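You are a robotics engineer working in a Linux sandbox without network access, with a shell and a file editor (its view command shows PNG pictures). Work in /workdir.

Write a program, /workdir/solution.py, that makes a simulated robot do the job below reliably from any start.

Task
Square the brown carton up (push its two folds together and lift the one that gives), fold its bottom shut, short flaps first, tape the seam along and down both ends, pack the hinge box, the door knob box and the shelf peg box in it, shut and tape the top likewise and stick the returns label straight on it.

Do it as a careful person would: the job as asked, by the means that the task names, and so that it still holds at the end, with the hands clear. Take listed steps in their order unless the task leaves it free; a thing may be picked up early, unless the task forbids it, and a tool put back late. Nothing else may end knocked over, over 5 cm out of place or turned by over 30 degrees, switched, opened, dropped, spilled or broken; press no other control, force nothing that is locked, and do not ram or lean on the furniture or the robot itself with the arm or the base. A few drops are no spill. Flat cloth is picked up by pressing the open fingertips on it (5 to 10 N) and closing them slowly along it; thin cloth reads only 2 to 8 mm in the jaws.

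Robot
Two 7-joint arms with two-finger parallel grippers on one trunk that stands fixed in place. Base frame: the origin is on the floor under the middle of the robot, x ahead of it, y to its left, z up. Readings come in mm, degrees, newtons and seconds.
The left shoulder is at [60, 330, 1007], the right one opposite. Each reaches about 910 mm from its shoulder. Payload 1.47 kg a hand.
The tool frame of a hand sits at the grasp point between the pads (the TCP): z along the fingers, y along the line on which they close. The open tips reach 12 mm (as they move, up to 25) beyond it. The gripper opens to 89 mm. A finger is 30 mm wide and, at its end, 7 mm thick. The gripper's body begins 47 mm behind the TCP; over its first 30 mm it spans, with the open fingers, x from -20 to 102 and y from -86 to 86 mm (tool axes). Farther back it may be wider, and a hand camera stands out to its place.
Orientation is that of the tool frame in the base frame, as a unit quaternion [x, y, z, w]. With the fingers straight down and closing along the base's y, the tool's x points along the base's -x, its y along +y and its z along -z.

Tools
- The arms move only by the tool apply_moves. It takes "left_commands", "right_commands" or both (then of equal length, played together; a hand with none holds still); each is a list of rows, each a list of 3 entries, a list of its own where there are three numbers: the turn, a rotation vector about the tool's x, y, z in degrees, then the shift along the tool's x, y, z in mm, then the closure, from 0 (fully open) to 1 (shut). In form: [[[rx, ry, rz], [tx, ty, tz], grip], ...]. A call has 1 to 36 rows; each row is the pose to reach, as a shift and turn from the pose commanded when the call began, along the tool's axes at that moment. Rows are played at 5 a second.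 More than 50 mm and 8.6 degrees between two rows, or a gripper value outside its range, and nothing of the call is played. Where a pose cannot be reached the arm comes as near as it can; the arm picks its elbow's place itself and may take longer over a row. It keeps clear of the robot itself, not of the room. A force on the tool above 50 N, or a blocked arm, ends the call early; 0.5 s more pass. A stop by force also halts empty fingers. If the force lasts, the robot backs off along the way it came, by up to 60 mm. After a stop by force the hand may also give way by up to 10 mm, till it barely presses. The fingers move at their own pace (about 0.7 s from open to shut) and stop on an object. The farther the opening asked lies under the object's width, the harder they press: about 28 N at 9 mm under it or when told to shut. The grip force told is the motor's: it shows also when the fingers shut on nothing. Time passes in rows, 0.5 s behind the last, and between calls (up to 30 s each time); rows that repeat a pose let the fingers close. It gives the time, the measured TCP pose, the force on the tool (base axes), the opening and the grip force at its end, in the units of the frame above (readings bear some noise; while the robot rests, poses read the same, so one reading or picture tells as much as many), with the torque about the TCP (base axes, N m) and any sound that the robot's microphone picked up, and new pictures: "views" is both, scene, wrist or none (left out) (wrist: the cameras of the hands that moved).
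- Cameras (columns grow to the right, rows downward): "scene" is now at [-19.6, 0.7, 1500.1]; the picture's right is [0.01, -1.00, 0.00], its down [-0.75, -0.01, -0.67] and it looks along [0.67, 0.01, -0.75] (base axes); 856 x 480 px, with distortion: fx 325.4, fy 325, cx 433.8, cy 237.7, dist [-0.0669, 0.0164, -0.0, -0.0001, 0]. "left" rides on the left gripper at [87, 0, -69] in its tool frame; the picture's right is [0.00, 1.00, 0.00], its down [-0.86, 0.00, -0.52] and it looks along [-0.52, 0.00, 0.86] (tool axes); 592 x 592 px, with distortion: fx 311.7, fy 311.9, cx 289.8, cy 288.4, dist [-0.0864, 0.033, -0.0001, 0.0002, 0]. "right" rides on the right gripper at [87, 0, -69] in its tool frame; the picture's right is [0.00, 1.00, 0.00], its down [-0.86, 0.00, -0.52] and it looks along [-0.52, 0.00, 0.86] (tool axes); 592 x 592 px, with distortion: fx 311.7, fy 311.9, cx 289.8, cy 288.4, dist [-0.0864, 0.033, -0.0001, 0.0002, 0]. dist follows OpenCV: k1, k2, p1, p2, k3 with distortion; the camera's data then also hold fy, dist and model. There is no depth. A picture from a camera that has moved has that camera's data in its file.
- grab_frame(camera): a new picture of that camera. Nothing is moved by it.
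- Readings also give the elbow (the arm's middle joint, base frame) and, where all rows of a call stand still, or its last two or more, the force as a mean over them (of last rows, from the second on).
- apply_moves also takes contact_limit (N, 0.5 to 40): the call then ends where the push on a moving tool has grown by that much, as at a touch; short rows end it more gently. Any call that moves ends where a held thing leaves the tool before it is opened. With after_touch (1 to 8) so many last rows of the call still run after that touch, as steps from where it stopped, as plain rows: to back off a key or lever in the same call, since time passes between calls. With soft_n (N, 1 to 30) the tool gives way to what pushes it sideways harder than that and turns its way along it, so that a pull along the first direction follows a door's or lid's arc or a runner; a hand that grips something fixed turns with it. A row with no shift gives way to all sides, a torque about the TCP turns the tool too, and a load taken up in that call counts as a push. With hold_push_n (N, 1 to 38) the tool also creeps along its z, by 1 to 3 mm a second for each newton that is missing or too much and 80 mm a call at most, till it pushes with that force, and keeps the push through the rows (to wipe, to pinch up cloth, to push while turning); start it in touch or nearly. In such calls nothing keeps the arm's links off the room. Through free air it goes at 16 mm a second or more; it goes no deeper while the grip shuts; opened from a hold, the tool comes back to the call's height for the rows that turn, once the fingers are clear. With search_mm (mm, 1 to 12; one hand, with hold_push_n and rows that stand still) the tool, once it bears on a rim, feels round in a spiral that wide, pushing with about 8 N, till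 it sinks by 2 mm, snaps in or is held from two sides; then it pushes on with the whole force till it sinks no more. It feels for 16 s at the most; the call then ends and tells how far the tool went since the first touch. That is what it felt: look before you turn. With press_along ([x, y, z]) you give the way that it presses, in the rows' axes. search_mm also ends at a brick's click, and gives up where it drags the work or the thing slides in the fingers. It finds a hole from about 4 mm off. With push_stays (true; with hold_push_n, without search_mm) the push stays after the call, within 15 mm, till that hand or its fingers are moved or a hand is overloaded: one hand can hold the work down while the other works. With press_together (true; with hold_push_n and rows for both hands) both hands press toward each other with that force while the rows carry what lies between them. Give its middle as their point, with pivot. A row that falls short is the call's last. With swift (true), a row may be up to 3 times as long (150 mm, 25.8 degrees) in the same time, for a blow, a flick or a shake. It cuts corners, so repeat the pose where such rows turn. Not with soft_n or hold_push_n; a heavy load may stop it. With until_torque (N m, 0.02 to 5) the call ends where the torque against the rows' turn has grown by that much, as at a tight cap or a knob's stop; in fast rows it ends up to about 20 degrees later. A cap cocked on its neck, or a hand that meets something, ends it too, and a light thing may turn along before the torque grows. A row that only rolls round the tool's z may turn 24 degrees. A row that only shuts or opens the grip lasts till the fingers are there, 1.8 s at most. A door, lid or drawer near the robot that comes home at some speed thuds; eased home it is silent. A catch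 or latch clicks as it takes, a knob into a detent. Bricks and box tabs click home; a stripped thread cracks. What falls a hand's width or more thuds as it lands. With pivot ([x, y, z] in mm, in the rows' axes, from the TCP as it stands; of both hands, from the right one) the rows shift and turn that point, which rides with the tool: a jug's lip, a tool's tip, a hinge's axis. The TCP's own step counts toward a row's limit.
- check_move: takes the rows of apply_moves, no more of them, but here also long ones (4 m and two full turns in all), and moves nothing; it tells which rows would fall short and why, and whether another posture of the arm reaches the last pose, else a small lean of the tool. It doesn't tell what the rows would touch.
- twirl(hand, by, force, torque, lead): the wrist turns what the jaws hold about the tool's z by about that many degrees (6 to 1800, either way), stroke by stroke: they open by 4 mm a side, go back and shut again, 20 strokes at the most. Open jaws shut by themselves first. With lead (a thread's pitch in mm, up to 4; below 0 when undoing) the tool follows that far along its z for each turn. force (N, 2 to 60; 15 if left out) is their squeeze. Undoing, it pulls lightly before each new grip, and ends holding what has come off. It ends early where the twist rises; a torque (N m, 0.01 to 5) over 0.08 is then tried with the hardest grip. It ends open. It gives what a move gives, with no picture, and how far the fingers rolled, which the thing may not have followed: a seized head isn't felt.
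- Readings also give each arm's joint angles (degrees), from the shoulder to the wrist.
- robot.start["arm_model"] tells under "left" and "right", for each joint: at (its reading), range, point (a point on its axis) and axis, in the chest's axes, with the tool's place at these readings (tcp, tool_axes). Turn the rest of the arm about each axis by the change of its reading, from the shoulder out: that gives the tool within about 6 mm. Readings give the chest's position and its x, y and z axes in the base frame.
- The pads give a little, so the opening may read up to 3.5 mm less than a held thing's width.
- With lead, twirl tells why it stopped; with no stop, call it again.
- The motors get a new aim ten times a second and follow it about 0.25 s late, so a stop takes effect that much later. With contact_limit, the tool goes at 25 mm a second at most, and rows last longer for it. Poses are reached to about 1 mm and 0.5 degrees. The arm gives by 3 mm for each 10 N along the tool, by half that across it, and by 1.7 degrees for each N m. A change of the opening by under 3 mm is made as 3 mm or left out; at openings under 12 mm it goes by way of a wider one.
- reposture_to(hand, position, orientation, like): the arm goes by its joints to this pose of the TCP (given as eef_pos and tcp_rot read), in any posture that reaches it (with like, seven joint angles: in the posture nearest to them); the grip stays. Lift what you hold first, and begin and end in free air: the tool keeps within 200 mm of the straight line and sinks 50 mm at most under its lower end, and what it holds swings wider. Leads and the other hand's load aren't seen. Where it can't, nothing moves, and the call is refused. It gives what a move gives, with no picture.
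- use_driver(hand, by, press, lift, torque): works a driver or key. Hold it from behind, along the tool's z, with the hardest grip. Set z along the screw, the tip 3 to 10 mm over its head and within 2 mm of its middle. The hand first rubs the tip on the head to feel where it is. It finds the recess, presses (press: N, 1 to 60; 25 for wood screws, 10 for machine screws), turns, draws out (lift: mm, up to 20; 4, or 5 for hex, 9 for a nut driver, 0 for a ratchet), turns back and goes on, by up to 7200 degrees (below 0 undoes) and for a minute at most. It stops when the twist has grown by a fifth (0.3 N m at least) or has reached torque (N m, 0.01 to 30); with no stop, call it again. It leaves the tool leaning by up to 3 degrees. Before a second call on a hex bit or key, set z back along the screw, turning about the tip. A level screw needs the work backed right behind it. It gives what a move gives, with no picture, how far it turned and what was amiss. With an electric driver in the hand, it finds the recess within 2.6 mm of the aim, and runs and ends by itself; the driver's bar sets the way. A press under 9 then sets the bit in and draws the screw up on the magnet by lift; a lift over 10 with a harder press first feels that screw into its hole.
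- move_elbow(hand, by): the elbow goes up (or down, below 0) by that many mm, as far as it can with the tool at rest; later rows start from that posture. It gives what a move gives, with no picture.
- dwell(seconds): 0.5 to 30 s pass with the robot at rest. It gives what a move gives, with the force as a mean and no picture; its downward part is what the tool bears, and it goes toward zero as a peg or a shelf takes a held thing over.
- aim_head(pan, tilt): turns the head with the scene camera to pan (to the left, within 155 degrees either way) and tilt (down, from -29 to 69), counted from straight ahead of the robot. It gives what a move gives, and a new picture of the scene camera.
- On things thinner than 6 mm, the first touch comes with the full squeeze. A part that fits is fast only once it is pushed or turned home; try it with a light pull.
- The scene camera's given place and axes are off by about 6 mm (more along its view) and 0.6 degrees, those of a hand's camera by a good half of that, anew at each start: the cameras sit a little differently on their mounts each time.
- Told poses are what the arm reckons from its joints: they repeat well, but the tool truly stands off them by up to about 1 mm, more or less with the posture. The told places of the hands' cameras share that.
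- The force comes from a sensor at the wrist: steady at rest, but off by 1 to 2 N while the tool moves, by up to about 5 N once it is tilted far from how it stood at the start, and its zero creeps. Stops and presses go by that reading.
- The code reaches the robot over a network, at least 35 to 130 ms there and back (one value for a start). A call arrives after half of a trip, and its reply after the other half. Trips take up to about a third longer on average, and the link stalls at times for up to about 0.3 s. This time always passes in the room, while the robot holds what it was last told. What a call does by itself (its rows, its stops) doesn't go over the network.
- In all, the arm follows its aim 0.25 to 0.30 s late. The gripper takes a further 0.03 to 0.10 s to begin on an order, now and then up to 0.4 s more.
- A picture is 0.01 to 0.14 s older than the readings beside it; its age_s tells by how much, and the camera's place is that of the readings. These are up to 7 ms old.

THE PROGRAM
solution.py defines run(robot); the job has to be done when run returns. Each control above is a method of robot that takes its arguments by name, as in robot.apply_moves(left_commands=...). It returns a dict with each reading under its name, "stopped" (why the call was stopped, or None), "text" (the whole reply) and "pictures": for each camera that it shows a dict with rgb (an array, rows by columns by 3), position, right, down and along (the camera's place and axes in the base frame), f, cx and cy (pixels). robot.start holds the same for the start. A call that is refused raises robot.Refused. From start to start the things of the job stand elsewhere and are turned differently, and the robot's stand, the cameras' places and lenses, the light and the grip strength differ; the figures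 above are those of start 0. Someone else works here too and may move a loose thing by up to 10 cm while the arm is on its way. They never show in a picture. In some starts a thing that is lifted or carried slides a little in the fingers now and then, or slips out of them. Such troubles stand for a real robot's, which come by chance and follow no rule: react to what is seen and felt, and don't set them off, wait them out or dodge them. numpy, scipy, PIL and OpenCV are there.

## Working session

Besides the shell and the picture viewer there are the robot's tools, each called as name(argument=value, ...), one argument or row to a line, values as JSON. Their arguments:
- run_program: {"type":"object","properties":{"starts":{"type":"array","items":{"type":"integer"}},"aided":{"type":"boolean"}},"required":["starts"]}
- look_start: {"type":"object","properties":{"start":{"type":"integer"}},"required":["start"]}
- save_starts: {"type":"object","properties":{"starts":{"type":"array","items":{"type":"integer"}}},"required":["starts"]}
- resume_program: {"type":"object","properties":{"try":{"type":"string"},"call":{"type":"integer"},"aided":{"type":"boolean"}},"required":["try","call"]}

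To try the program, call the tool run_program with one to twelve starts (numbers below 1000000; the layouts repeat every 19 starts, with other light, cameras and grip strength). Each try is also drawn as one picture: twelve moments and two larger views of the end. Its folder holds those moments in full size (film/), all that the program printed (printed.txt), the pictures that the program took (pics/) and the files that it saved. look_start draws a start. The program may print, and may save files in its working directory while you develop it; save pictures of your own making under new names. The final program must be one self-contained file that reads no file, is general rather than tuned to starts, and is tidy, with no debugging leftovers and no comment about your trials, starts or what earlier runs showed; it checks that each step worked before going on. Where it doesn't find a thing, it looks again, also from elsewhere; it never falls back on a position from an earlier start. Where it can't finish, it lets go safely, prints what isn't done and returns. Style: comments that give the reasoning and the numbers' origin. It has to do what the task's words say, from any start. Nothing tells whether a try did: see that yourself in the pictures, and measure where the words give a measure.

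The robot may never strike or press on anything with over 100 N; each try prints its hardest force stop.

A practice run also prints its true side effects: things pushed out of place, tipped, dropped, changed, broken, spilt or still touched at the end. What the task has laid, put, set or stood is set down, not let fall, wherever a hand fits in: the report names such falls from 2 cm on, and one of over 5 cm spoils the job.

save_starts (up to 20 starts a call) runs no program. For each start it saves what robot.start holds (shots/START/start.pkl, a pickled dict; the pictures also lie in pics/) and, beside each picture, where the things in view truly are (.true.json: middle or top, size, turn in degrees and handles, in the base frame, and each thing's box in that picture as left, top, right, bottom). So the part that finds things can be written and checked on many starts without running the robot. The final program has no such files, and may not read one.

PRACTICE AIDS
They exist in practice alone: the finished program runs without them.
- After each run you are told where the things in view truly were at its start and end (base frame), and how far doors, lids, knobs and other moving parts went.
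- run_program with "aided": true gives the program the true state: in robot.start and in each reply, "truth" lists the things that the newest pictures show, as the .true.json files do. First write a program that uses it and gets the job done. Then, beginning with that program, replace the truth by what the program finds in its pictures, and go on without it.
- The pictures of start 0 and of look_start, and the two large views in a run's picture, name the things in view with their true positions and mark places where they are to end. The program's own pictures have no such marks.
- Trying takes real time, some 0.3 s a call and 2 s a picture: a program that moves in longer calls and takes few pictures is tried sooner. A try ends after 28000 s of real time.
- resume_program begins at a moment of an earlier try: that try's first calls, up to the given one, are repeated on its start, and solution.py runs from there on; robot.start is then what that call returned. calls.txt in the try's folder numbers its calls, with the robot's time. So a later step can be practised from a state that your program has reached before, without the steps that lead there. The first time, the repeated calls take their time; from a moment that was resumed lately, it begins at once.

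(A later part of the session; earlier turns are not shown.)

View /workdir/v/a.png

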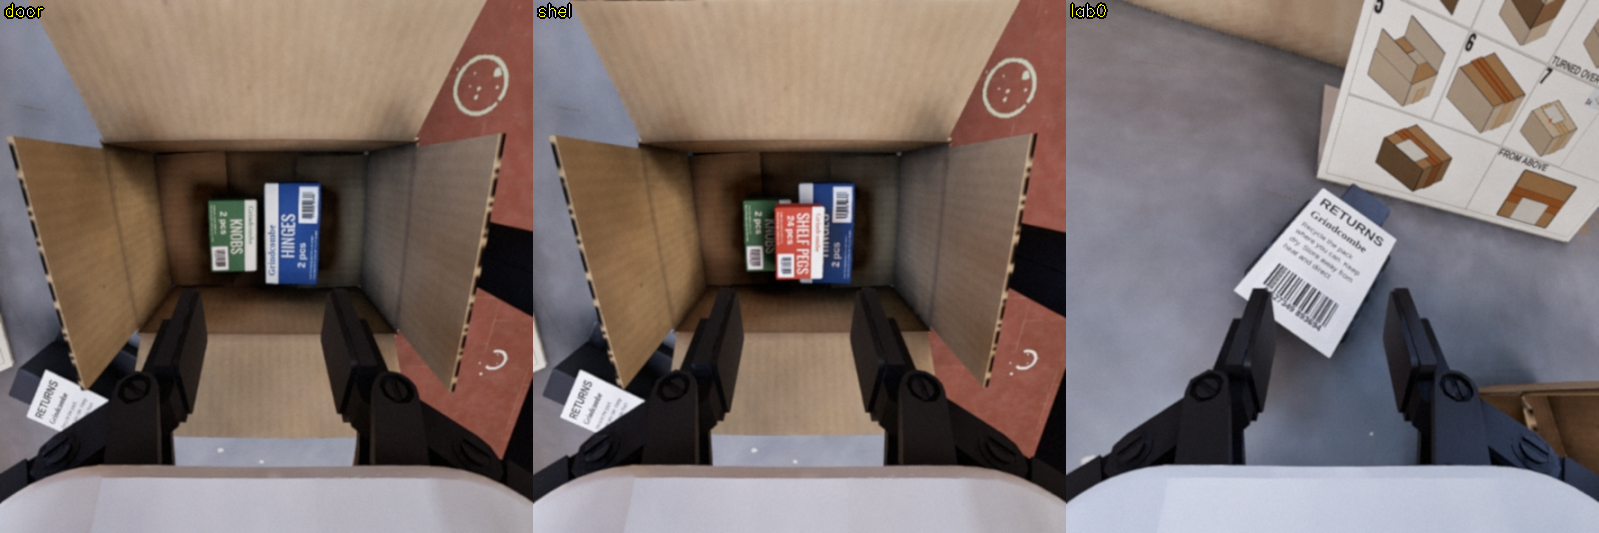

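```bash
cd /workdir/dev; ls; cat mk.sh L M; cat lib0.py kin.py gun0.py flip0.py
```

```text
L
M
e1.py
e10.py
e11.py
e12.py
e13.py
e14.py
e15.py
e16.py
e17.py
e18.py
e19.py
e2.py
e20.py
e21.py
e22.py
e23.py
e24.py
e25.py
e26.py
e3.py
e4.py
e5.py
e6.py
e7.py
e8.py
e9.py
flip0.py
gripview.py
gun0.py
kin.py
km.py
lay.py
lib0.py
mk.sh
mont.py
off.py
rect.py
s1.py
t1.py
t2.py
#!/bin/bash
cd /workdir/dev; cat "$@" > ../solution.py
#!/bin/bash
cd /workdir; d=$(ls -dt runs/* | head -1); echo $d; cat $d/log.txt | cut -c1-${1:-220}
#!/bin/bash
# M cols scale crop [pattern]
cd /workdir; cd $(ls -dt runs/* | head -1); python3 ../../dev/mont.py a $1 $2 $(ls ${4:-0*_scene.png} | sed "s/\$/${3:+@$3}/")
import numpy as np, cv2, pickle, json, time
from scipy.spatial.transform import Rotation as Rot
np.set_printoptions(precision=1, suppress=True, linewidth=200)
A = lambda *v: np.array(v, float)
def unit(v):
    v = np.asarray(v, float); return v / np.linalg.norm(v)
def rot(axis, deg): return Rot.from_rotvec(unit(axis) * np.radians(deg)).as_matrix()
def frame(z, x):
    """tool orientation with fingers along z and camera side towards x"""
    z = unit(z); x = np.asarray(x, float); x = unit(x - z * (x @ z))
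    return np.column_stack([x, np.cross(z, x), z])
UP = A(0, 0, 1)
DOWN = frame(-UP, A(-1, 0, 0))
def angle(Ra, Rb): return np.degrees(Rot.from_matrix(Ra.T @ Rb).magnitude())
class Bot:
    def __init__(s, robot):
        s.r = robot; s.last = robot.start
        s.cmd = {h: s.pose(h) for h in ('left', 'right')}
        s.grip = {h: (0.0 if s.last[h + '_width'] > 85 else 1.0) for h in ('left', 'right')}
        s.n = 0
    def pose(s, h): return np.array(s.last[h + '_eef_pos'], float), Rot.from_quat(s.last[h + '_tcp_rot']).as_matrix()
    def force(s, h): return np.array(s.last[h + '_ft_force'], float)
    def moment(s, h): return np.array(s.last[h + '_moment'], float)
    def width(s, h): return s.last[h + '_width']
    def rows(s, h, poses):
        p0, R0 = s.cmd[h]
        return [[np.degrees(Rot.from_matrix(R0.T @ R).as_rotvec()).round(3).tolist(), (R0.T @ (p - p0)).round(2).tolist(), float(g)] for p, R, g in poses]
    def play(s, paths, views=None, **kw):
        n = max(len(v) for v in paths.values())
        paths = {h: list(v) + [v[-1]] * (n - len(v)) for h, v in paths.items()}
        for k in range(0, n, 36):
            args = {h + '_commands': s.rows(h, v[k:k + 36]) for h, v in paths.items()}
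            if views and k + 36 >= n: args['views'] = views
            s.last = s.r.apply_moves(**args, **kw)
            for h, v in paths.items():
                p, R, g = v[k:k + 36][-1]
                s.grip[h] = g
                pm, Rm = s.pose(h)
                s.cmd[h] = (p, R)
                if not s.last['stopped'] and 'hold_push_n' not in kw and 'soft_n' not in kw and (np.linalg.norm(pm - p) > 12 + 1.3 * np.linalg.norm(s.force(h)) or angle(R, Rm) > 10):
                    print('SHORT', h, pm - p, angle(R, Rm), s.q(h), s.last['text'][:300]); raise SystemExit
                if s.last['stopped'] or np.linalg.norm(pm - p) > 12 + 1.3 * np.linalg.norm(s.force(h)) or angle(R, Rm) > 8 or 'hold_push_n' in kw or 'soft_n' in kw: s.cmd[h] = (pm, Rm)
            if s.last['stopped']:
                print('STOP', s.last['stopped'][:90])
                if 'contact_limit' not in kw: raise SystemExit
                break
        return s.last
    def line(s, a, b, step=45, turn=8, n=1):
        n = max(n, int(np.ceil(max(np.linalg.norm(b[0] - a[0]) / step, angle(a[1], b[1]) / turn))))
        rv = Rot.from_matrix(a[1].T @ b[1]).as_rotvec()
        return [(a[0] + (b[0] - a[0]) * t, a[1] @ Rot.from_rotvec(rv * t).as_matrix(), b[2]) for t in np.arange(1, n + 1) / n]
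    def path(s, h, *way, step=45, turn=8):
        cur = (*s.cmd[h], s.grip[h]); out = []
        for w in way:
            w = tuple(w) + (None,) * (3 - len(w))
            w = tuple(c if v is None else v for c, v in zip(cur, w))
            w = (np.asarray(w[0], float), w[1], w[2])
            out += s.line(cur, w, step, turn); cur = w
        return out
    def go(s, h, p=None, R=None, g=None, step=45, turn=8, **kw):
        return s.play({h: s.path(h, (p, R, g), step=step, turn=turn)}, **kw)
    def go2(s, l, r, step=45, turn=8, **kw):
        P = {'left': s.path('left', l, step=step, turn=turn), 'right': s.path('right', r, step=step, turn=turn)}
        n = max(len(v) for v in P.values())
        return s.play({h: s.line((*s.cmd[h], 0), v[-1], n=n) for h, v in P.items()}, **kw)
    def snap(s, cam, name=None):
        rep = s.r.grab_frame(camera=cam)
        pic = rep['pictures'][cam]
        s.n += 1
        name = name or f'{s.n:03d}_{cam}'
        cv2.imwrite(name + '.png', pic['rgb'][:, :, ::-1])
        pickle.dump((pic, rep.get('truth')), open(name + '.pkl', 'wb'))
        s.truth = rep.get('truth')
        return pic
    def say(s, tag, hands=('left', 'right')):
        print(tag, f"t={s.last['time_s']}", *[f"| {h[0]} p={s.pose(h)[0]} e={s.pose(h)[0]-s.cmd[h][0]} F={s.force(h)}" + (f" w={s.width(h)}" if 0.3 < s.width(h) < 88 else '') for h in hands])
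def look_pose(target, direction, dist, xside):
    """tool pose whose camera looks along direction at target from dist"""
    d = unit(direction)
    Rc = frame(d, xside)           # z along view, x towards picture top
    a = np.arcsin(0.52)
    R = Rc @ rot([0, 1, 0], np.degrees(a))
    cam = np.asarray(target, float) - d * dist
    return cam - R @ A(87, 0, -69), R

# ---- arm model
JP = np.array([[0, 0, 0], [0, 0, 0], [0, 0, 293], [52.5, 0, 293], [-25, 0, 635.5], [-25, 0, 635.5], [-101, 0, 732.5]], float)
JT = A(-101, 0, 882.3)
QLO = A(-175, -116, -175, -3, -175, -95, -175); QHI = A(175, 118, 175, 181, 175, 178, 175)
SIDE = {'left': 1, 'right': -1}
def _r(ax, a):
    c, s = np.cos(a), np.sin(a)
    return np.array([[c, -s, 0], [s, c, 0], [0, 0, 1.]]) if ax == 2 else np.array([[c, 0, s], [0, 1, 0], [-s, 0, c]])
def fk(h, q):
    sg = SIDE[h]; R = np.eye(3); t = A(60, 330 * sg, 1007); P = []; W = []
    for i in range(7):
        P.append(R @ JP[i] + t)
        if i % 2: W.append(R[:, 1].copy()); Ri = _r(1, np.radians(q[i]))
        else: W.append(-sg * R[:, 2]); Ri = _r(2, -sg * np.radians(q[i]))
        t = R @ (JP[i] - Ri @ JP[i]) + t; R = R @ Ri
    return R @ JT + t, R * A(-1, -1, 1), np.array(P), np.array(W)
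def ik(h, p, R, q0, qref=None, it=60):
    q = np.array(q0, float)
    for k in range(it):
        pc, Rc, P, W = fk(h, q)
        e = np.r_[(p - pc) / 300, Rot.from_matrix(R @ Rc.T).as_rotvec()]
        J = np.vstack([np.cross(W, pc - P).T / 300, W.T])
        Ji = J.T @ np.linalg.inv(J @ J.T + 1e-3 * np.eye(6))
        dq = np.degrees(Ji @ e)
        if qref is not None and k < it - 15:
            dq += (np.eye(7) - Ji @ J) @ (qref - q) * 0.2
        elif np.abs(e).max() < 2e-4: break
        m = np.abs(dq).max()
        q = np.clip(q + dq * min(1, 20 / max(m, 1e-9)), QLO + 2, QHI - 2)
    pc, Rc, P, W = fk(h, q)
    return q, np.linalg.norm(p - pc) + 5 * angle(R, Rc)
def natural(h, p, R, swing=20):
    """elbow-up posture, the elbow swung outward by about swing degrees"""
    sg = SIDE[h]; w = p - 247 * R[:, 2] - A(60, 330 * sg, 1007)
    az = -sg * np.degrees(np.arctan2(w[1], w[0]))
    best = None
    for q5, q6 in ((0, 60), (60, 50), (-60, 50), (0, -20)):
        for q7 in (-120, 0, 120):
            ref = A(az - swing, 20, swing, 90, 0, 50, 0)
            q, e = ik(h, p, R, A(az - swing, 20, swing, 90, q5, q6, q7), None, 40)
            c = e * 50 + np.abs((q - ref) * A(1, .3, 1, 0, .4, .2, .2)).sum() + 3 * np.maximum(0, np.abs(q[[4, 6]]) - 140).sum()
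            if best is None or c < best[0]: best = (c, q, e)
    return best[1], best[2]
def _repost(s, h, p, R, like=None):
    if like is None:
        like, e = natural(h, p, R)
        if e > 2: print('IK residual', h, e)
    try:
        s.last = s.r.reposture_to(hand=h, position=[float(v) for v in p], orientation=Rot.from_matrix(R).as_quat().tolist(), like=[float(v) for v in like])
    except s.r.Refused as e:
        print('REFUSED', e); raise
    s.cmd[h] = (np.array(p, float), R) if not s.last['stopped'] else s.pose(h)
    if s.last['stopped']: print('STOPPED', s.last['stopped'])
    return True
Bot.repost = _repost
Bot.q = lambda s, h: np.array(s.last[h + '_joint angles'])
def project(pic, X):
    X = np.asarray(X, float); d = X - pic['position']
    z = d @ pic['along']; x = d @ pic['right'] / z; y = d @ pic['down'] / z
    k1, k2, p1, p2, k3 = pic['dist']; r2 = x * x + y * y; k = 1 + r2 * (k1 + r2 * (k2 + r2 * k3))
    return np.stack([pic['f'] * (x * k + 2 * p1 * x * y + p2 * (r2 + 2 * x * x)) + pic['cx'], pic['fy'] * (y * k + p1 * (r2 + 2 * y * y) + 2 * p2 * x * y) + pic['cy']], -1)
def rays(pic, uv):
    K = np.array([[pic['f'], 0, pic['cx']], [0, pic['fy'], pic['cy']], [0, 0, 1]])
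    n = cv2.undistortPoints(np.asarray(uv, float).reshape(-1, 1, 2), K, np.asarray(pic['dist'])).reshape(-1, 2)
    return n[:, :1] * pic['right'] + n[:, 1:] * pic['down'] + pic['along']
def on_plane(pic, uv, z):
    d = rays(pic, uv); return pic['position'] + d * ((z - pic['position'][2]) / d[:, 2])[:, None]
def show(b, tag='', cam='scene', name=None):
    b.snap(cam, name)
    T = {t['name']: t for t in b.truth or []}
    out = []
    if 'brown carton' in T: t = T['brown carton']; out.append(f"C {t['centre']} y{t['yaw']} t{t['tilt']}")
    th = [T[f'brown carton {w} wall']['now'] if w != 'back' else 180 - T['brown carton back wall']['now'] for w in ('left', 'right', 'back') if f'brown carton {w} wall' in T]
    if th: out.append(f'th={th[0]:.1f}')
    for e in ('bottom', 'top'):
        out.append(e[0] + ':' + ' '.join(f"{w[0].upper()}{T[f'brown carton {w} {e} flap']['now']:.0f}" for w in ('left', 'right', 'front', 'back') if f'brown carton {w} {e} flap' in T))
    if 'red tape gun' in T: t = T['red tape gun']; out.append(f"gun {t['centre']} y{t['yaw']} t{t['tilt']}")
    print('   ', tag, f'[{b.n}]', '; '.join(out).replace('.0', ''))
FW = frame(-UP, A(1, 0, 0))
def tip(p, R, L=25.5): return np.asarray(p, float) - L * R[:, 2]
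def lean(deg_y, x=A(1, 0, 0)):
    t = np.radians(deg_y); return frame(A(0, np.sin(t), -np.cos(t)), x)
import sys
sys.stdout = open('log.txt', 'w', buffering=1)
def G(w): return 1 - w / 88.8
def arc(p, R, centre, axis, deg, shift=A(0, 0, 0), n=None, g=1):
    n = n or int(abs(deg) / 5) + 1
    return [(centre + rot(axis, deg * t) @ (p - centre) + shift * t, rot(axis, deg * t) @ R, g) for t in np.arange(1, n + 1) / n]
def carton(b):
    T = {t['name']: t for t in b.truth}
    t = T['brown carton inside']; return A(*t['top']), t['yaw']
def flap_pose(hinge, out, phi, r, lam):
    """shut fingers, camera outward, on the outer face of a flap folded by phi"""
    t, l = np.radians(phi), np.radians(lam)
    along = UP * np.cos(t) - out * np.sin(t); nrm = out * np.cos(t) + UP * np.sin(t)
    R = frame(-UP * np.cos(l) - out * np.sin(l), out)
    return tip(hinge + r * along + nrm * (2 + 13 * abs(nrm @ R[:, 0])), R), R, 1
def extra(b):
    return ' / '.join(t for t in b.last['text'].split('\n') if not t.startswith(('time_s', 'left', 'right', 'chest', 'head', 'truth')))[:200]
ROLLER = A(235, -34, 0)     # in the gun's frame, from the handle's middle
def gun_R(d, beta):
    """gun frame for travel along d with the handle leaning beta degrees from upright towards d"""
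    t = np.radians(beta); u = -(UP * np.cos(t) + d * np.sin(t)); w = np.cross(UP, d)
    return np.column_stack([u, np.cross(w, u), w])
def grip_in_gun(alpha, along):
    t = np.radians(alpha)
    return A(along, 0, 2), frame(A(np.sin(t), 0, -np.cos(t)), A(1, 0, 0))
def tool_for(roller, G, gp, gR): return roller + G @ (gp - ROLLER), G @ gR
def gt(b): 
    print('      ', [(t['centre'], t['yaw'], t['tilt'], t['handles']) for t in b.truth if 'gun' in t['name']])
def side_grip(mid, n, u, a, half):
    """open fingertips on the wall whose inward normal is n; the hand raised by a towards u"""
    t = np.radians(a); z = n * np.cos(t) - u * np.sin(t); x = n * np.sin(t) + u * np.cos(t)
    R = frame(z, x)
    return mid - n * half + 13 * np.sign(a) * (u - x) - 13 * z, R, 0
def flip_path(h, mid, l, sense, half=76, lift=100):
    n = -SIDE[h] * l; out = []
    for k in range(1, 5): out.append(side_grip(mid + UP * lift * k / 4, n, UP, 45, half))
    top = mid + UP * lift
    for a in np.linspace(45, 0, 9)[1:]: out.append(side_grip(top, n, UP, a, half))
    for th in np.linspace(0, 180, 31)[1:]: out.append(side_grip(top, n, rot(l, sense * th) @ UP, 0, half))
    for a in np.linspace(0, -65, 12)[1:]: out.append(side_grip(top, n, -UP, a, half))
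    return out
```

```bash
cd /workdir/dev; for f in e5 e6 e8 e13; do echo "#### $f"; cat $f.py; done
```

```text
#### e5
def run(robot):
    b = Bot(robot)
    XL = A(-1, 0, 0)
    b.go2((A(500, 50, 1000), None, 1), (A(550, -400, 1000), None, 1))
    RR = lean(8); RL = lean(-7, XL)
    b.repost('right', A(600, -450, 950), RR)
    b.go2((tip(A(629, -30, 800), RL), RL), (tip(A(629, -430, 800), RR),)); print(b.q('left'), b.q('right'))
    b.go2((tip(A(629, -30, 730), RL),), (tip(A(629, -430, 730), RR),), step=15)
    for h in SIDE:
        b.go(h, b.cmd[h][0] - A(0, 0, 15), step=1.5, contact_limit=2)
        b.go(h, b.cmd[h][0] + A(0, 0, 0.5 if h == 'left' else 8.5))
    b.go('left', b.cmd['left'][0] + A(0, -7, 0), step=3)
    b.go('right', b.cmd['right'][0] + A(0, 30, 0), step=3, contact_limit=3); b.say('right in')
    tl = b.pose('left')[0] + 25.5 * RL[:, 2]; tr = b.pose('right')[0] + 25.5 * RR[:, 2]
    for th, d, ll, rl, dn in ((2, 8, 7, 8, 0), (3.2, 12, 7, 8, 0), (3.5, 22, 7, 8, 0), (8, 20, 7, 8, 0), (13, 13, 7, 8, 0), (20, 9, 7, 8, 0), (30, 7, 7, 10, 1), (40, 5, 10, 15, 3), (50, 3, 18, 20, 5), (60, 2, 28, 25, 8), (75, 1, 38, 30, 10), (88, 0, 45, 35, 12), (96, 0, 48, 35, 12)):
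        t = np.radians(th)
        RL, RR = lean(-ll, XL), lean(rl)
        b.go2((tip(tl + A(0, -d, 7 * np.sin(np.radians(ll)) - .8), RL), RL), (tip(tr + A(0, d + 150 * (1 - np.cos(t)), 150 * np.sin(t) - 5.2) - dn * A(0, -np.cos(t), np.sin(t)), RR), RR), step=3, turn=3)
        if th in (8, 50, 96): b.say(f'th {th}'); show(b)
    b.go('right', b.cmd['right'][0] + A(0, -90, -25), step=8); b.say('rel'); show(b)
    b.go('right', b.cmd['right'][0] + A(0, -60, 0), step=8); b.say('rel'); show(b)
    b.go2((b.cmd['left'][0] + A(0, 40, 200),), (b.cmd['right'][0] + A(0, -20, 100),))
    robot.dwell(seconds=10); show(b)
#### e6
def run(robot):
    b = Bot(robot)
    R = frame(A(1, -.8, 0), A(-1, -1, 0)); p = A(508, -190, 821); T = rot([0, 1, 0], 28)
    print(natural('left', p, R))
    b.go2((A(480, -60, 1000),), (A(500, -450, 1000), FW))
    b.go('left', p - 60 * R[:, 2] + A(0, 0, 120), T @ R); print(b.q('left'))
    b.go('left', p - 60 * T @ R[:, 2], g=G(36)); b.snap('left'); b.go('left', p, step=15); b.say('at', ['left']); print(b.q('left'))
    b.go('left', p + A(0, 0, 20), g=1, step=5); b.go('left'); b.say('pinch', ['left']); show(b)
    way = []
    for a in range(10, 91, 5):
        Q = rot([0, 1, 0], a)
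        z = 720 - (Q @ A(244, 0, -99))[2] + 12 * np.sin(np.radians(a)) ** .5
        way.append((A(510 + 140 * a / 90, -190, z), rot([0, 1, 0], max(a, 28)) @ R, 1))
    b.play({'left': way[:9]}); show(b); print(b.q('left'))
    b.play({'left': way[9:]}); show(b); print(b.q('left'))
    b.go('left', A(650, -190, 964), step=4); b.say('down', ['left']); show(b)
    RR = frame(A(0, 1, -1), A(0, 1, 1)); pr = A(650 - 104, -222, 964)
    b.go('right', pr + A(0, -60, 80), RR, G(40)); b.snap('right'); b.go('right', pr + A(0, -20, 40)); b.go('right', pr, step=15); print(b.q('right'))
    b.go('right', g=1); b.go('right'); b.say('pinch'); show(b)
    pl = b.cmd['left'][0]
    def shear(th):
        t, t0 = np.radians(th), np.radians(42)
        d = 150 * A(np.sin(t) - np.sin(t0), np.cos(t0) - np.cos(t), 0)
        return (pl + d * A(.3, .5, 0), b.cmd['left'][1], 1), (pr - d * A(.7, .5, 0), RR, 1)
    cur = 42
    for th in (60, 90, 110, 125, 140, 115, 90):
        w = [shear(t) for t in np.linspace(cur, th, 7)[1:]]; cur = th
        b.play({'left': [x[0] for x in w], 'right': [x[1] for x in w]}); b.say(f'th {th}'); show(b)
    b.go('right', g=G(40)); b.go('right'); b.go('right', pr + A(0, -150, 100)); show(b)
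#### e8
def run(robot):
    b = Bot(robot); show(b)
    c, yaw = carton(b); print(c, yaw)
    out = {'left': A(0, 1, 0), 'right': A(0, -1, 0)}
    hinge = {h: A(c[0], c[1], 894) + out[h] * 112 for h in out}
    at = lambda h, a: flap_pose(hinge[h], out[h], a, 56, np.interp(a, [115, 160], [20, 8]))
    b.go2(*[(at(h, 70)[0] + A(0, 0, 50), at(h, 70)[1]) for h in out])
    b.go2(*[at(h, 70) for h in out], step=20)
    for a0, a1 in ((70, 110), (110, 140), (140, 150), (150, 158), (158, 120), (120, 80), (80, 120), (120, 160), (160, 168), (168, 120), (120, 80)):
        b.play({h: [at(h, a) for a in np.linspace(a0, a1, 6)[1:]] for h in out}); b.say(f'phi {a1}')
        if a1 in (150, 158, 80, 168): show(b)
    b.go2(*[(b.cmd[h][0] + A(0, 0, 160) + 40 * out[h],) for h in out]); show(b)
#### e13
def hold_pose(hinge, out, e, phi, r, w, lam):
    """open fingers across the seam; the outer finger on the flap"""
    t = np.radians(phi)
    along = UP * np.cos(t) - out * np.sin(t); nrm = out * np.cos(t) + UP * np.sin(t)
    R = frame(-UP * np.cos(np.radians(lam)) + e * np.sin(np.radians(lam)), -e)
    return tip(hinge + r * along + 2 * nrm - out * (w / 2) + UP * 15 * np.sin(np.radians(lam)), R), R, G(w)
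def run(robot):
    b = Bot(robot)
    c = A(588, -199, 0)
    R = frame(A(0, -.8, -1), A(0, -1, 0))
    b.go('right', A(500, -480, 1080), FW, 1); b.repost('left', A(665, -95, 1050), R); b.go('left', g=G(40)); print(b.q('left'))
    b.go('left', A(665, -135, 968), step=20); b.go('left', g=1); b.go('left'); b.say('pinch')
    goal = A(590, -130, 0)
    b.play({'left': arc(*b.cmd['left'], c, UP, 50, goal - c)}); show(b)
    b.go('left', g=G(34)); b.go('left', b.cmd['left'][0] + A(0, 0, 100)); show(b)
    c, yaw = carton(b); print(c, yaw); c[2] = 897
    e = rot(UP, yaw) @ A(1, 0, 0); e *= np.sign(e[0]); l = np.cross(UP, e)
    L = lambda a: hold_pose(c - 75 * e + 77 * l, l, e, a, 57, 34, 15)
    Rr = lambda a: flap_pose(c - 5 * e - 77 * l, -l, a, 52, 35)
    print(natural('left', *L(0)[:2]))
    b.repost('left', L(-8)[0] + A(0, 0, 100), L(-8)[1])
    b.repost('right', Rr(-20)[0] + A(0, -40, 100), Rr(-20)[1]); print(b.q('left'), b.q('right'))
    b.go2(L(-8), Rr(-12), step=15); show(b)
    cur = (-8, -12)
    for nxt in ((0, 0), (15, 15), (40, 45), (45, 90), (70, 94), (90, 94), (97, 94)):
        s = np.linspace(cur, nxt, 7)[1:]; cur = nxt
        b.play({'left': [L(a) for a in s[:, 0]], 'right': [Rr(a) for a in s[:, 1]]}); b.say(f'{nxt}'); show(b)
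    b.go('right', b.cmd['right'][0] - 60 * l + A(0, 0, 100)); b.go('left', b.cmd['left'][0] - A(0, 0, 4)); b.say('held'); show(b)
    b.repost('right', A(560, -480, 1050), FW)
    Gm = rot(UP, 10); H = A(573, -589, 749)
    gp, gR = grip_in_gun(47, 35)
    p, R = H + Gm @ gp, Gm @ gR
    b.go('right', p + A(0, 0, 150), R); print(b.q('right'))
    b.go('right', p + A(0, 0, 20), g=.4); b.go('right', p - A(0, 0, 6), step=2, contact_limit=2); b.say('at', ['right'])
    b.go('right', g=1); b.go('right'); b.say('grip', ['right'])
    gp = Gm.T @ (b.pose('right')[0] - H); print(gp)
    b.go('right', p + A(0, 0, 50), step=8); b.go('right', p + A(0, 0, 280), step=25)
    c[2] = 899
    p2, R2 = tool_for(c + 200 * e + UP * 70, gun_R(-e, 30), gp, gR)
    b.go('right', p2, R2, step=20, turn=5); b.say('up'); print(b.q('right')); show(b); gt(b); b.snap('right'); b.snap('left')
```

```bash
cd /workdir/dev; for f in e14 e15 e16 e17 e21 e22 e25 e26 s1 off lay; do echo "#### $f"; cat $f.py; done; tail -30 ../runs/046_start0/calls.txt | cut -c1-150
```

```text
#### e14
def run(robot):
    b = Bot(robot); b.grip['left'] = G(34)
    b.go('left', b.cmd['left'][0] - A(0, 0, 12)); b.say('hold'); show(b)
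    c, yaw = carton(b); c[2] = 899; print(c, yaw)
    e = rot(UP, yaw) @ A(1, 0, 0); d = -e; l = np.cross(UP, e)
    gp, gR = A(35.3, -.2, .2), grip_in_gun(47, 35)[1]
    at = lambda s, z, beta: (*tool_for(c + e * s + UP * z, gun_R(d, beta), gp, gR), 1)
    b.go('right', *at(150, 20, 15), step=20, turn=4)
    b.go('right', *at(140, -55, 8), step=15); b.say('out'); print(b.q('right'))
    def rep(tag, pic=None):
        b.say(tag); print('    M', b.moment('right').round(2).tolist(), b.q('right'), b.last['text'][-200:].replace('\n', ' ') if 'sound' in b.last['text'] else '')
        if pic: show(b, cam=pic)
    for s in (126, 121, 116):
        b.go('right', *at(s, -55, 8), step=4); b.say(f's {s}')
    b.go('right', *at(116, -3, 8), step=6); rep('z 0')
    b.play({'right': [at(113 + 3 * np.cos(t), -3 + 6 * np.sin(t), 8 + 5 * t) for t in np.linspace(0, np.pi / 2, 8)]}); rep('edge')
    b.go('right', *at(90, 3, 20), step=6); b.go('right', *at(50, 3, 25), step=6); rep('s 50', 'scene')
    b.go('left', b.cmd['left'][0] - 30 * e + 50 * l + A(0, 0, 110)); show(b); b.say('off')
    b.go('left', A(520, 130, 1080))
    p, R = look_pose(c - 100 * e - A(0, 0, 30), -l + .15 * e - .4 * UP, 280, UP)
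    b.repost('left', p, R); b.snap('left')
    for s, be in ((0, 30), (-50, 40), (-100, 45)):
        b.go('right', *at(s, 4, be), step=6); rep(f's {s}', 'left')
    show(b)
#### e15
def run(robot):
    b = Bot(robot); b.grip['left'] = G(34)
    c, yaw = A(596, -125, 899), -34
    e = rot(UP, yaw) @ A(1, 0, 0); d = -e; l = np.cross(UP, e)
    gp, gR = A(35.3, -.2, .2), grip_in_gun(47, 35)[1]
    at = lambda s, z, beta: (*tool_for(c + e * s + UP * z, gun_R(d, beta), gp, gR), 1)
    b.cmd['right'] = at(50, 3, 25)[:2]
    def rep(tag, pic=None):
        b.say(tag); print('    M', b.moment('right').round(2).tolist(), b.q('right'), b.last['text'][-200:].replace('\n', ' ') if 'sound' in b.last['text'] else '')
        if pic: show(b, cam=pic)
    b.go('left', A(520, 130, 1080), g=1)
    p, R = look_pose(c - 100 * e - A(0, 0, 30), -l + .15 * e - .3 * UP, 260, UP)
    b.repost('left', p, R); b.snap('left')
    for s, be in ((0, 30), (-50, 40), (-100, 45)):
        b.go('right', *at(s, 4, be), step=6); rep(f's {s}', 'left')
    show(b)
#### e16
def run(robot):
    b = Bot(robot); b.grip['left'] = 1
    c, yaw = A(596, -125, 899), -34
    e = rot(UP, yaw) @ A(1, 0, 0); d = -e; l = np.cross(UP, e)
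    gp, gR = A(35.3, -.2, .2), grip_in_gun(47, 35)[1]
    at = lambda s, z, beta: (*tool_for(c + e * s + UP * z, gun_R(d, beta), gp, gR), 1)
    b.cmd['right'] = at(-100, 4, 45)[:2]
    def rep(tag, pic=None):
        print(tag, 'F', b.force('right') @ np.column_stack([e, l, UP]), 'err', (b.pose('right')[0] - b.cmd['right'][0]) @ np.column_stack([e, l, UP]), 'M', b.moment('right').round(2).tolist(), 'q4', b.q('right')[3], b.last['text'][-200:].replace('\n', ' ') if 'sound' in b.last['text'] else '')
        if pic: b.snap(pic)
    R = frame(-l - UP * .9, UP)
    p = tip(c + l * 45 - 20 * e + UP * 11, R)
    b.go('left', b.cmd['left'][0] + UP * 90); b.go('left', p + 20 * l + A(0, 0, 40), R, 1); b.go('left', p - A(0, 0, 12), step=8); b.say('hold'); print(b.q('left'), b.q('right'))
    b.go('right', *at(-114, 5, 48), step=6); rep('end')
    b.play({'right': [at(-114 - 15 * np.sin(t), -2 + 7 * np.cos(t), 48 + 3 * t) for t in np.linspace(0, np.pi / 2, 8)]}); rep('edge', 'left')
    b.go('right', *at(-129, -12, 52), step=5); rep('z -12')
    for s in (-126, -123, -120): b.go('right', *at(s, -14, 52), step=5); rep(f's {s}')
    for z in (-30, -50):
        b.go('right', *at(-120, z, 52), step=5); rep(f'z {z}', 'scene')
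    b.go('right', *at(-133, -55, 52), step=5); rep('off')
    b.go('right', *at(-135, -80, 52), step=5); rep('down', 'scene')
    for be in (46, 40, 34, 28, 22, 16):
        b.go('right', *at(-137, -80, be), turn=2); rep(f'beta {be}', be == 16 and 'scene')
    for z in (-85, -90, -100, -110):
        b.go('right', *at(-138, z, 16), step=4); rep(f'pull {z}')
    b.snap('scene')
    b.go('right', *at(-170, -110, 16), step=6); rep('pull', 'scene')
#### e17
def run(robot):
    b = Bot(robot); b.grip['left'] = 1
    c, yaw = A(596, -125, 899), -34
    e = rot(UP, yaw) @ A(1, 0, 0); d = -e; l = np.cross(UP, e)
    gp, gR = A(35.3, -.2, .2), grip_in_gun(47, 35)[1]
    at = lambda s, z, beta: (*tool_for(c + e * s + UP * z, gun_R(d, beta), gp, gR), 1)
    def blade(s, z, beta):
        o = gun_R(d, beta) @ A(10.5, -25, 0); return at(s + o @ e, z + o[2], beta)
    b.cmd['right'] = at(-100, 4, 45)[:2]
    def rep(tag, pic=None):
        print(tag, 'F', b.force('right') @ np.column_stack([e, l, UP]), 'err', (b.pose('right')[0] - b.cmd['right'][0]) @ np.column_stack([e, l, UP]), 'M', b.moment('right').round(2).tolist(), 'q4', b.q('right')[3], b.last['text'][-200:].replace('\n', ' ') if 'sound' in b.last['text'] else '')
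        if pic: b.snap(pic)
    R = frame(-l - UP * .9, -e)
    p = tip(c + l * 50 - 75 * e + UP * 6, R)
    b.go('left', b.cmd['left'][0] + UP * 120 + 30 * l); b.repost('left', p + 60 * l + A(0, 0, 80), R); b.go('left', p + UP * 20); b.go('left', p - A(0, 0, 12), step=8); b.say('hold'); print(b.q('left'), b.q('right'))
    b.go('right', *at(-114, 5, 48), step=6); rep('end')
    b.play({'right': [at(-114 - 17 * np.sin(t), -6 + 11 * np.cos(t), 48 + 3 * t) for t in np.linspace(0, np.pi / 2, 8)]}); rep('edge', 'left')
    b.go('right', *at(-131, -15, 52), step=5); rep('z -15')
    b.go('right', *at(-122, -17, 52), step=5); rep(f'press')
    b.go('right', *at(-122, -38, 52), step=5); rep('z -38', 'left')
    b.go('right', *at(-133, -42, 52), step=5); rep('off')
    b.go('right', *blade(-124, -41, 50), step=5); rep('down', 'left')
    for be in (44, 38, 32, 26, 20, 14):
        b.go('right', *blade(-120, -41, be), turn=2); rep(f'beta {be}', be in (38, 26, 14) and 'left')
    for s, z in ((-122, -43), (-130, -45), (-140, -50), (-155, -60)):
        b.go('right', *blade(s, z, 14), step=4); rep(f'pull {z}', 'left')
#### e21
def run(robot):
    b = Bot(robot); b.grip['left'] = 1
    b.go('left', b.cmd['left'][0] + A(0, 60, 140))
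    Gm = rot(UP, 10); H = A(573, -589, 749)
    gp, gR = A(35.3, -.2, .2), grip_in_gun(47, 35)[1]
    p, R = H + Gm @ gp, Gm @ gR
    b.go('right', p + A(0, 0, 280), R, step=25, turn=6); print(b.q('right'))
    b.go('right', p + A(0, 0, 30), step=25); b.go('right', p - A(0, 0, 5), step=3, contact_limit=3); b.say('down', ['right']); show(b)
    b.go('right', g=.4); b.say('open', ['right']); print(extra(b)); b.go('right', p + A(0, 0, 200), g=.4); show(b)
    c, yaw = carton(b); c[2] = 832; print(c, yaw)
    X, Y = A(1, 0, 0), A(0, 1, 0)
    def spin(h, psi, gap=0):
        e = rot(UP, psi) @ X; l = np.cross(UP, e); sg = SIDE[h]
        return side_grip(c + sg * (51 * (X - e) + (79 + gap) * l), -sg * Y, UP, 45, 0)
    for h in SIDE:
        p, R, g = spin(h, yaw, 30)
        b.repost(h, p + UP * 170, R)
    b.go2(*[spin(h, yaw, 30) for h in SIDE], step=30); b.go2(*[spin(h, yaw) for h in SIDE], step=6); b.say('at'); show(b)
    b.play({h: [spin(h, a) for a in np.linspace(yaw, 0, 12)] for h in SIDE}); b.say('spun'); show(b)
    for half in (77, 75):
        b.go2(*[side_grip(c, -SIDE[h] * Y, UP, 45, half) for h in SIDE]); b.say(f'half {half}')
    P = {h: flip_path(h, c, Y, 1, 75) for h in SIDE}
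    for k0, k1 in ((0, 4), (4, 12), (12, 22), (22, 32), (32, 42), (42, 53)):
        b.play({h: P[h][k0:k1] for h in SIDE}); b.say(f'{k1}'); show(b)
    print(b.q('left'), b.q('right'))
#### e22
def spread_pose(hinge, out, phi, r, lam):
    t, l = np.radians(phi), np.radians(lam)
    along = UP * np.cos(t) + out * np.sin(t); nrm = -out * np.cos(t) + UP * np.sin(t)
    R = frame(-UP * np.cos(l) - out * np.sin(l), out)
    return tip(hinge + r * along + nrm * (2 + 13 * abs(nrm @ R[:, 0])), R), R, 1
def run(robot):
    b = Bot(robot); X, Y = A(1, 0, 0), A(0, 1, 0)
    c = A(598, -124, 932)
    for h in SIDE: b.cmd[h] = side_grip(c, -SIDE[h] * Y, -UP, -65, 75)[:2]
    b.go2(*[(b.cmd[h][0] - UP * 125,) for h in SIDE], step=25); b.say('low')
    for k in range(3):
        b.go2(*[(b.cmd[h][0] - UP * 7,) for h in SIDE], step=4); b.say('low')
    show(b)
    b.go2(*[(b.cmd[h][0] + SIDE[h] * Y * 20,) for h in SIDE], step=7); print(extra(b))
    b.go2(*[(b.cmd[h][0] + UP * 130, None, 1) for h in SIDE]); show(b)
    T = {t['name']: t for t in b.truth}
    for k, t in T.items(): print(k, t.get('centre', t.get('top')), t.get('size'), t.get('yaw'), t.get('now'))
    c = (A(*T['brown carton left wall']['centre']) + A(*T['brown carton right wall']['centre'])) / 2; c[2] = 825
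    at = lambda h, a: spread_pose(c + SIDE[h] * 77 * Y, SIDE[h] * Y, a, 55, 20)
    b.go2(*[(at(h, -14)[0] + UP * 45, at(h, -14)[1]) for h in SIDE]); b.go2(*[at(h, -14) for h in SIDE], step=15); show(b)
    for a0, a1 in ((-14, 30), (30, 70), (70, 102), (102, 20)):
        b.play({h: [at(h, a) for a in np.linspace(a0, a1, 8)[1:]] for h in SIDE}); b.say(f'phi {a1}'); show(b)
    b.go2(*[(b.cmd[h][0] + UP * 150 + SIDE[h] * Y * 30,) for h in SIDE]); show(b)
    b.go('right', A(520, -450, 1080))
#### e25
def run(robot):
    b = Bot(robot); X, Y = A(1, 0, 0), A(0, 1, 0)
    c = A(591, -146, 0); b.go('left', b.cmd['left'][0] + UP * 60)
    def find(name, cam='left'):
        b.snap(cam); return [t for t in b.truth if t['name'] == name][0]
    for name, s, floor, tilt in (('door knob box', 33, 729, 9), ('shelf peg box', 0, 765, 0)):
        t = find(name, 'scene' if 'peg' in name else 'left')
        for z in (1000, 900, 830)['knob' in name:]:
            L, W, H = t['size']; u = rot(UP, t['yaw']) @ X
            if u[1] > 0: u = -u
            R = frame(-UP * np.cos(.1) + u * np.sin(.1), u)
            top = A(*t['centre'][:2], 720 + H); p = tip(top - UP * 16, R, 24.5)
            if z == 1000: b.repost('left', A(*p[:2], z), R)
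            else: b.go('left', A(*p[:2], z), R, G(W + 24))
            t = find(name); print(z, t['centre'], t['yaw'])
        b.go('left', p, step=15); b.say('at', ['left'])
        b.go('left', g=G(W - 6)); b.say('grip', ['left']); print(b.last['left_grasp_force'])
        b.go('left', p + UP * 40, step=15); b.go('left', A(*p[:2], 940)); b.say('up', ['left'])
        R2 = rot(Y, -tilt) @ frame(-UP * np.cos(.1) - Y * np.sin(.1), -Y)
        Q = R2 @ R.T
        p2 = c + X * s + Y * 6 + UP * floor + Q @ (p - A(*top[:2], 720))
        R1 = frame(-UP * np.cos(.25) - Y * np.sin(.25), -Y)
        b.go('left', A(*c[:2], 940) + 12 * Y, R1); b.go('left', A(*p2[:2], 850), R2, step=20); b.go('left', p2 + UP * 22, step=20); b.say('in', ['left']); print(b.q('left'))
        b.go('left', p2 - UP * 10, step=3, contact_limit=1.5); b.say('touch', ['left']); print(b.cmd['left'][0] - p2)
        b.go('left', g=G(W + 7)); b.go('left', b.cmd['left'][0] - 30 * R2[:, 2], step=10); b.go('left', A(*c[:2], 940) + 12 * Y, R1); b.snap('left', name[:4]); print(extra(b))
        print([(t['name'], t['centre'], t['yaw'], t['tilt']) for t in b.truth if 'box' in t['name'] or t['name'] == 'brown carton'])
        b.go('left', A(420, 300, 1080))
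    show(b)
    t = find('returns label', 'scene'); print(t)
    for k, (d, dist) in enumerate(((A(.5, -.3, -1), 200), (A(1, -.6, -.35), 230), (A(.1, -1, -.35), 230))):
        p, R = look_pose(A(*t['centre']) - UP * 10, d, dist, UP if k else X)
        b.repost('left', p + UP * 130, R); b.go('left', p + UP * 20); b.snap('left', f'lab{k}'); b.go('left', p + UP * 130)
#### e26
def run(robot):
    b = Bot(robot); b.grip['left'] = G(69)
    for k in range(7):
        b.go('left', b.cmd['left'][0] - UP * 9); b.say('', ['left']); b.snap('left')
        print([(t['centre'], t['yaw'], t['tilt']) for t in b.truth if 'knob' in t['name']], extra(b))
#### s1
def run(robot):
    b = Bot(robot)
    def view(h, yaw, dx=0, dy=0, tilt=0):
        cam = A(600 + dx, (150 if h == 'left' else -380) + dy, 1190)
        Q = rot(UP, yaw)
        return look_pose(cam, Q @ rot([0, 1, 0], -tilt) @ -UP, 0, Q @ A(1, 0, 0))
    for h in SIDE:
        b.go(h, A(b.cmd[h][0][0], b.cmd[h][0][1], max(1080, b.cmd[h][0][2])))
    for h in SIDE: b.repost(h, *view(h, 0)); print(b.q(h))
    for k, a in enumerate(((0,), (50, -40, 50, 8), (-50, -40, -50, 8))):
        if k: b.go2(view('left', *a), view('right', *a)); print(b.q('left'), b.q('right'))
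        b.snap('left', f'L{k}'); b.snap('right', f'R{k}')
    b.go2((A(380, 520, 1100), FW), (A(380, -620, 1100), FW)); print(b.q('left'), b.q('right'))
    robot.aim_head(pan=-12, tilt=50); b.snap('scene', 'S')
#### off
exec(open('/workdir/dev/rect.py').read()); exec(open('/workdir/dev/gun0.py').read())
#### lay
import json,glob,numpy as np,cv2
def things(s):
    T={}
    import pickle
    for f in sorted(glob.glob(f'/workdir/runs/02[45]_start{s+19}/*.pkl')):
        for t in pickle.load(open(f,'rb'))[1]: T.setdefault(t['name'],t)
    for f in sorted(glob.glob(f'/workdir/shots/{s}/pics/*.true.json')):
        d=json.load(open(f)); d=d if isinstance(d,list) else d.get('things',d)
        for t in d: T.setdefault(t['name'],t)
    return T
if __name__=='__main__':
  ims=[]
  k=0.29
  for s in range(19):
    T=things(s); im=np.full((230,380,3),255,np.uint8)
    P=lambda x,y:(int(150-y*k),int(230-(x-330)*k))
    def box(c,l,w,yaw,col,off=0):
        a=np.radians(yaw);u=np.array([np.cos(a),np.sin(a)]);v=np.array([-u[1],u[0]]);c=np.array(c[:2])+off*u
        cv2.polylines(im,[np.array([P(*(c+i*u*l/2+j*v*w/2)) for i,j in((1,1),(1,-1),(-1,-1),(-1,1))])],True,col,1)
    for y in range(-700,501,100): cv2.line(im,P(330,y),P(1100,y),(235,235,235) if y else (190,190,190))
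    for x in range(400,1101,100): cv2.line(im,P(x,600),P(x,-800),(235,235,235) if x!=600 else (190,190,190))
    o=[]
    for n,col in(('hinge box',(255,0,0)),('door knob box',(0,160,0)),('shelf peg box',(0,0,255)),('returns label',(0,0,0)),('carton leaflet',(150,150,150)),('label feeder',(0,0,0))):
        if n in T: t=T[n]; box(t['centre'],*t['size'][:2],t['yaw'],col)
    t=T['brown carton']; box(t['centre'],370,251,t['yaw'],(0,120,180),75); o.append(f"C{t['centre'][:2]} {t['yaw']}")
    if 'red tape gun' in T:
        t=T['red tape gun']; box(t['centre'],320,110,t['yaw'],(200,0,200)); o.append(f"G{t['centre'][:2]} {t['yaw']}")
        cv2.line(im,P(t['centre'][0]-207,500),P(t['centre'][0]-207,-800),(0,200,200))
    t=T.get('returns label'); o.append(t and f"L{t['centre'][:2]} {t['yaw']}")
    t=T.get('carton leaflet'); o.append(t and f"P{t['centre'][:2]} {t['yaw']} {t['size']}")
    print(s,*o)
    cv2.putText(im,str(s),(4,18),0,.6,(0,0,0),2); cv2.rectangle(im,(0,0),(379,229),(0,0,0)); ims.append(im)
  ims.append(ims[0]*0+255)
  cv2.imwrite('/workdir/v/lay.png',np.vstack([np.hstack(ims[i:i+4]) for i in range(0,20,4)]))
318 437.9 s grab_frame
319 441.6 s apply_moves
320 441.7 s grab_frame
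321 445.4 s reposture_to
322 445.5 s grab_frame
323 446.9 s apply_moves
324 447.0 s grab_frame
325 448.0 s apply_moves
326 448.1 s grab_frame
327 449.8 s apply_moves
328 451.1 s apply_moves
329 452.3 s apply_moves
330 453.7 s apply_moves
331 456.4 s apply_moves
332 458.0 s apply_moves
333 459.2 s apply_moves
334 461.7 s apply_moves
335 462.8 s apply_moves
336 464.0 s apply_moves
337 465.2 s apply_moves
338 465.4 s grab_frame
339 469.0 s apply_moves
340 469.1 s grab_frame
341 469.3 s grab_frame
342 473.1 s reposture_to
343 474.5 s apply_moves
344 474.7 s grab_frame
345 475.9 s apply_moves
346 480.4 s reposture_to
347 481.8 s apply_moves
```

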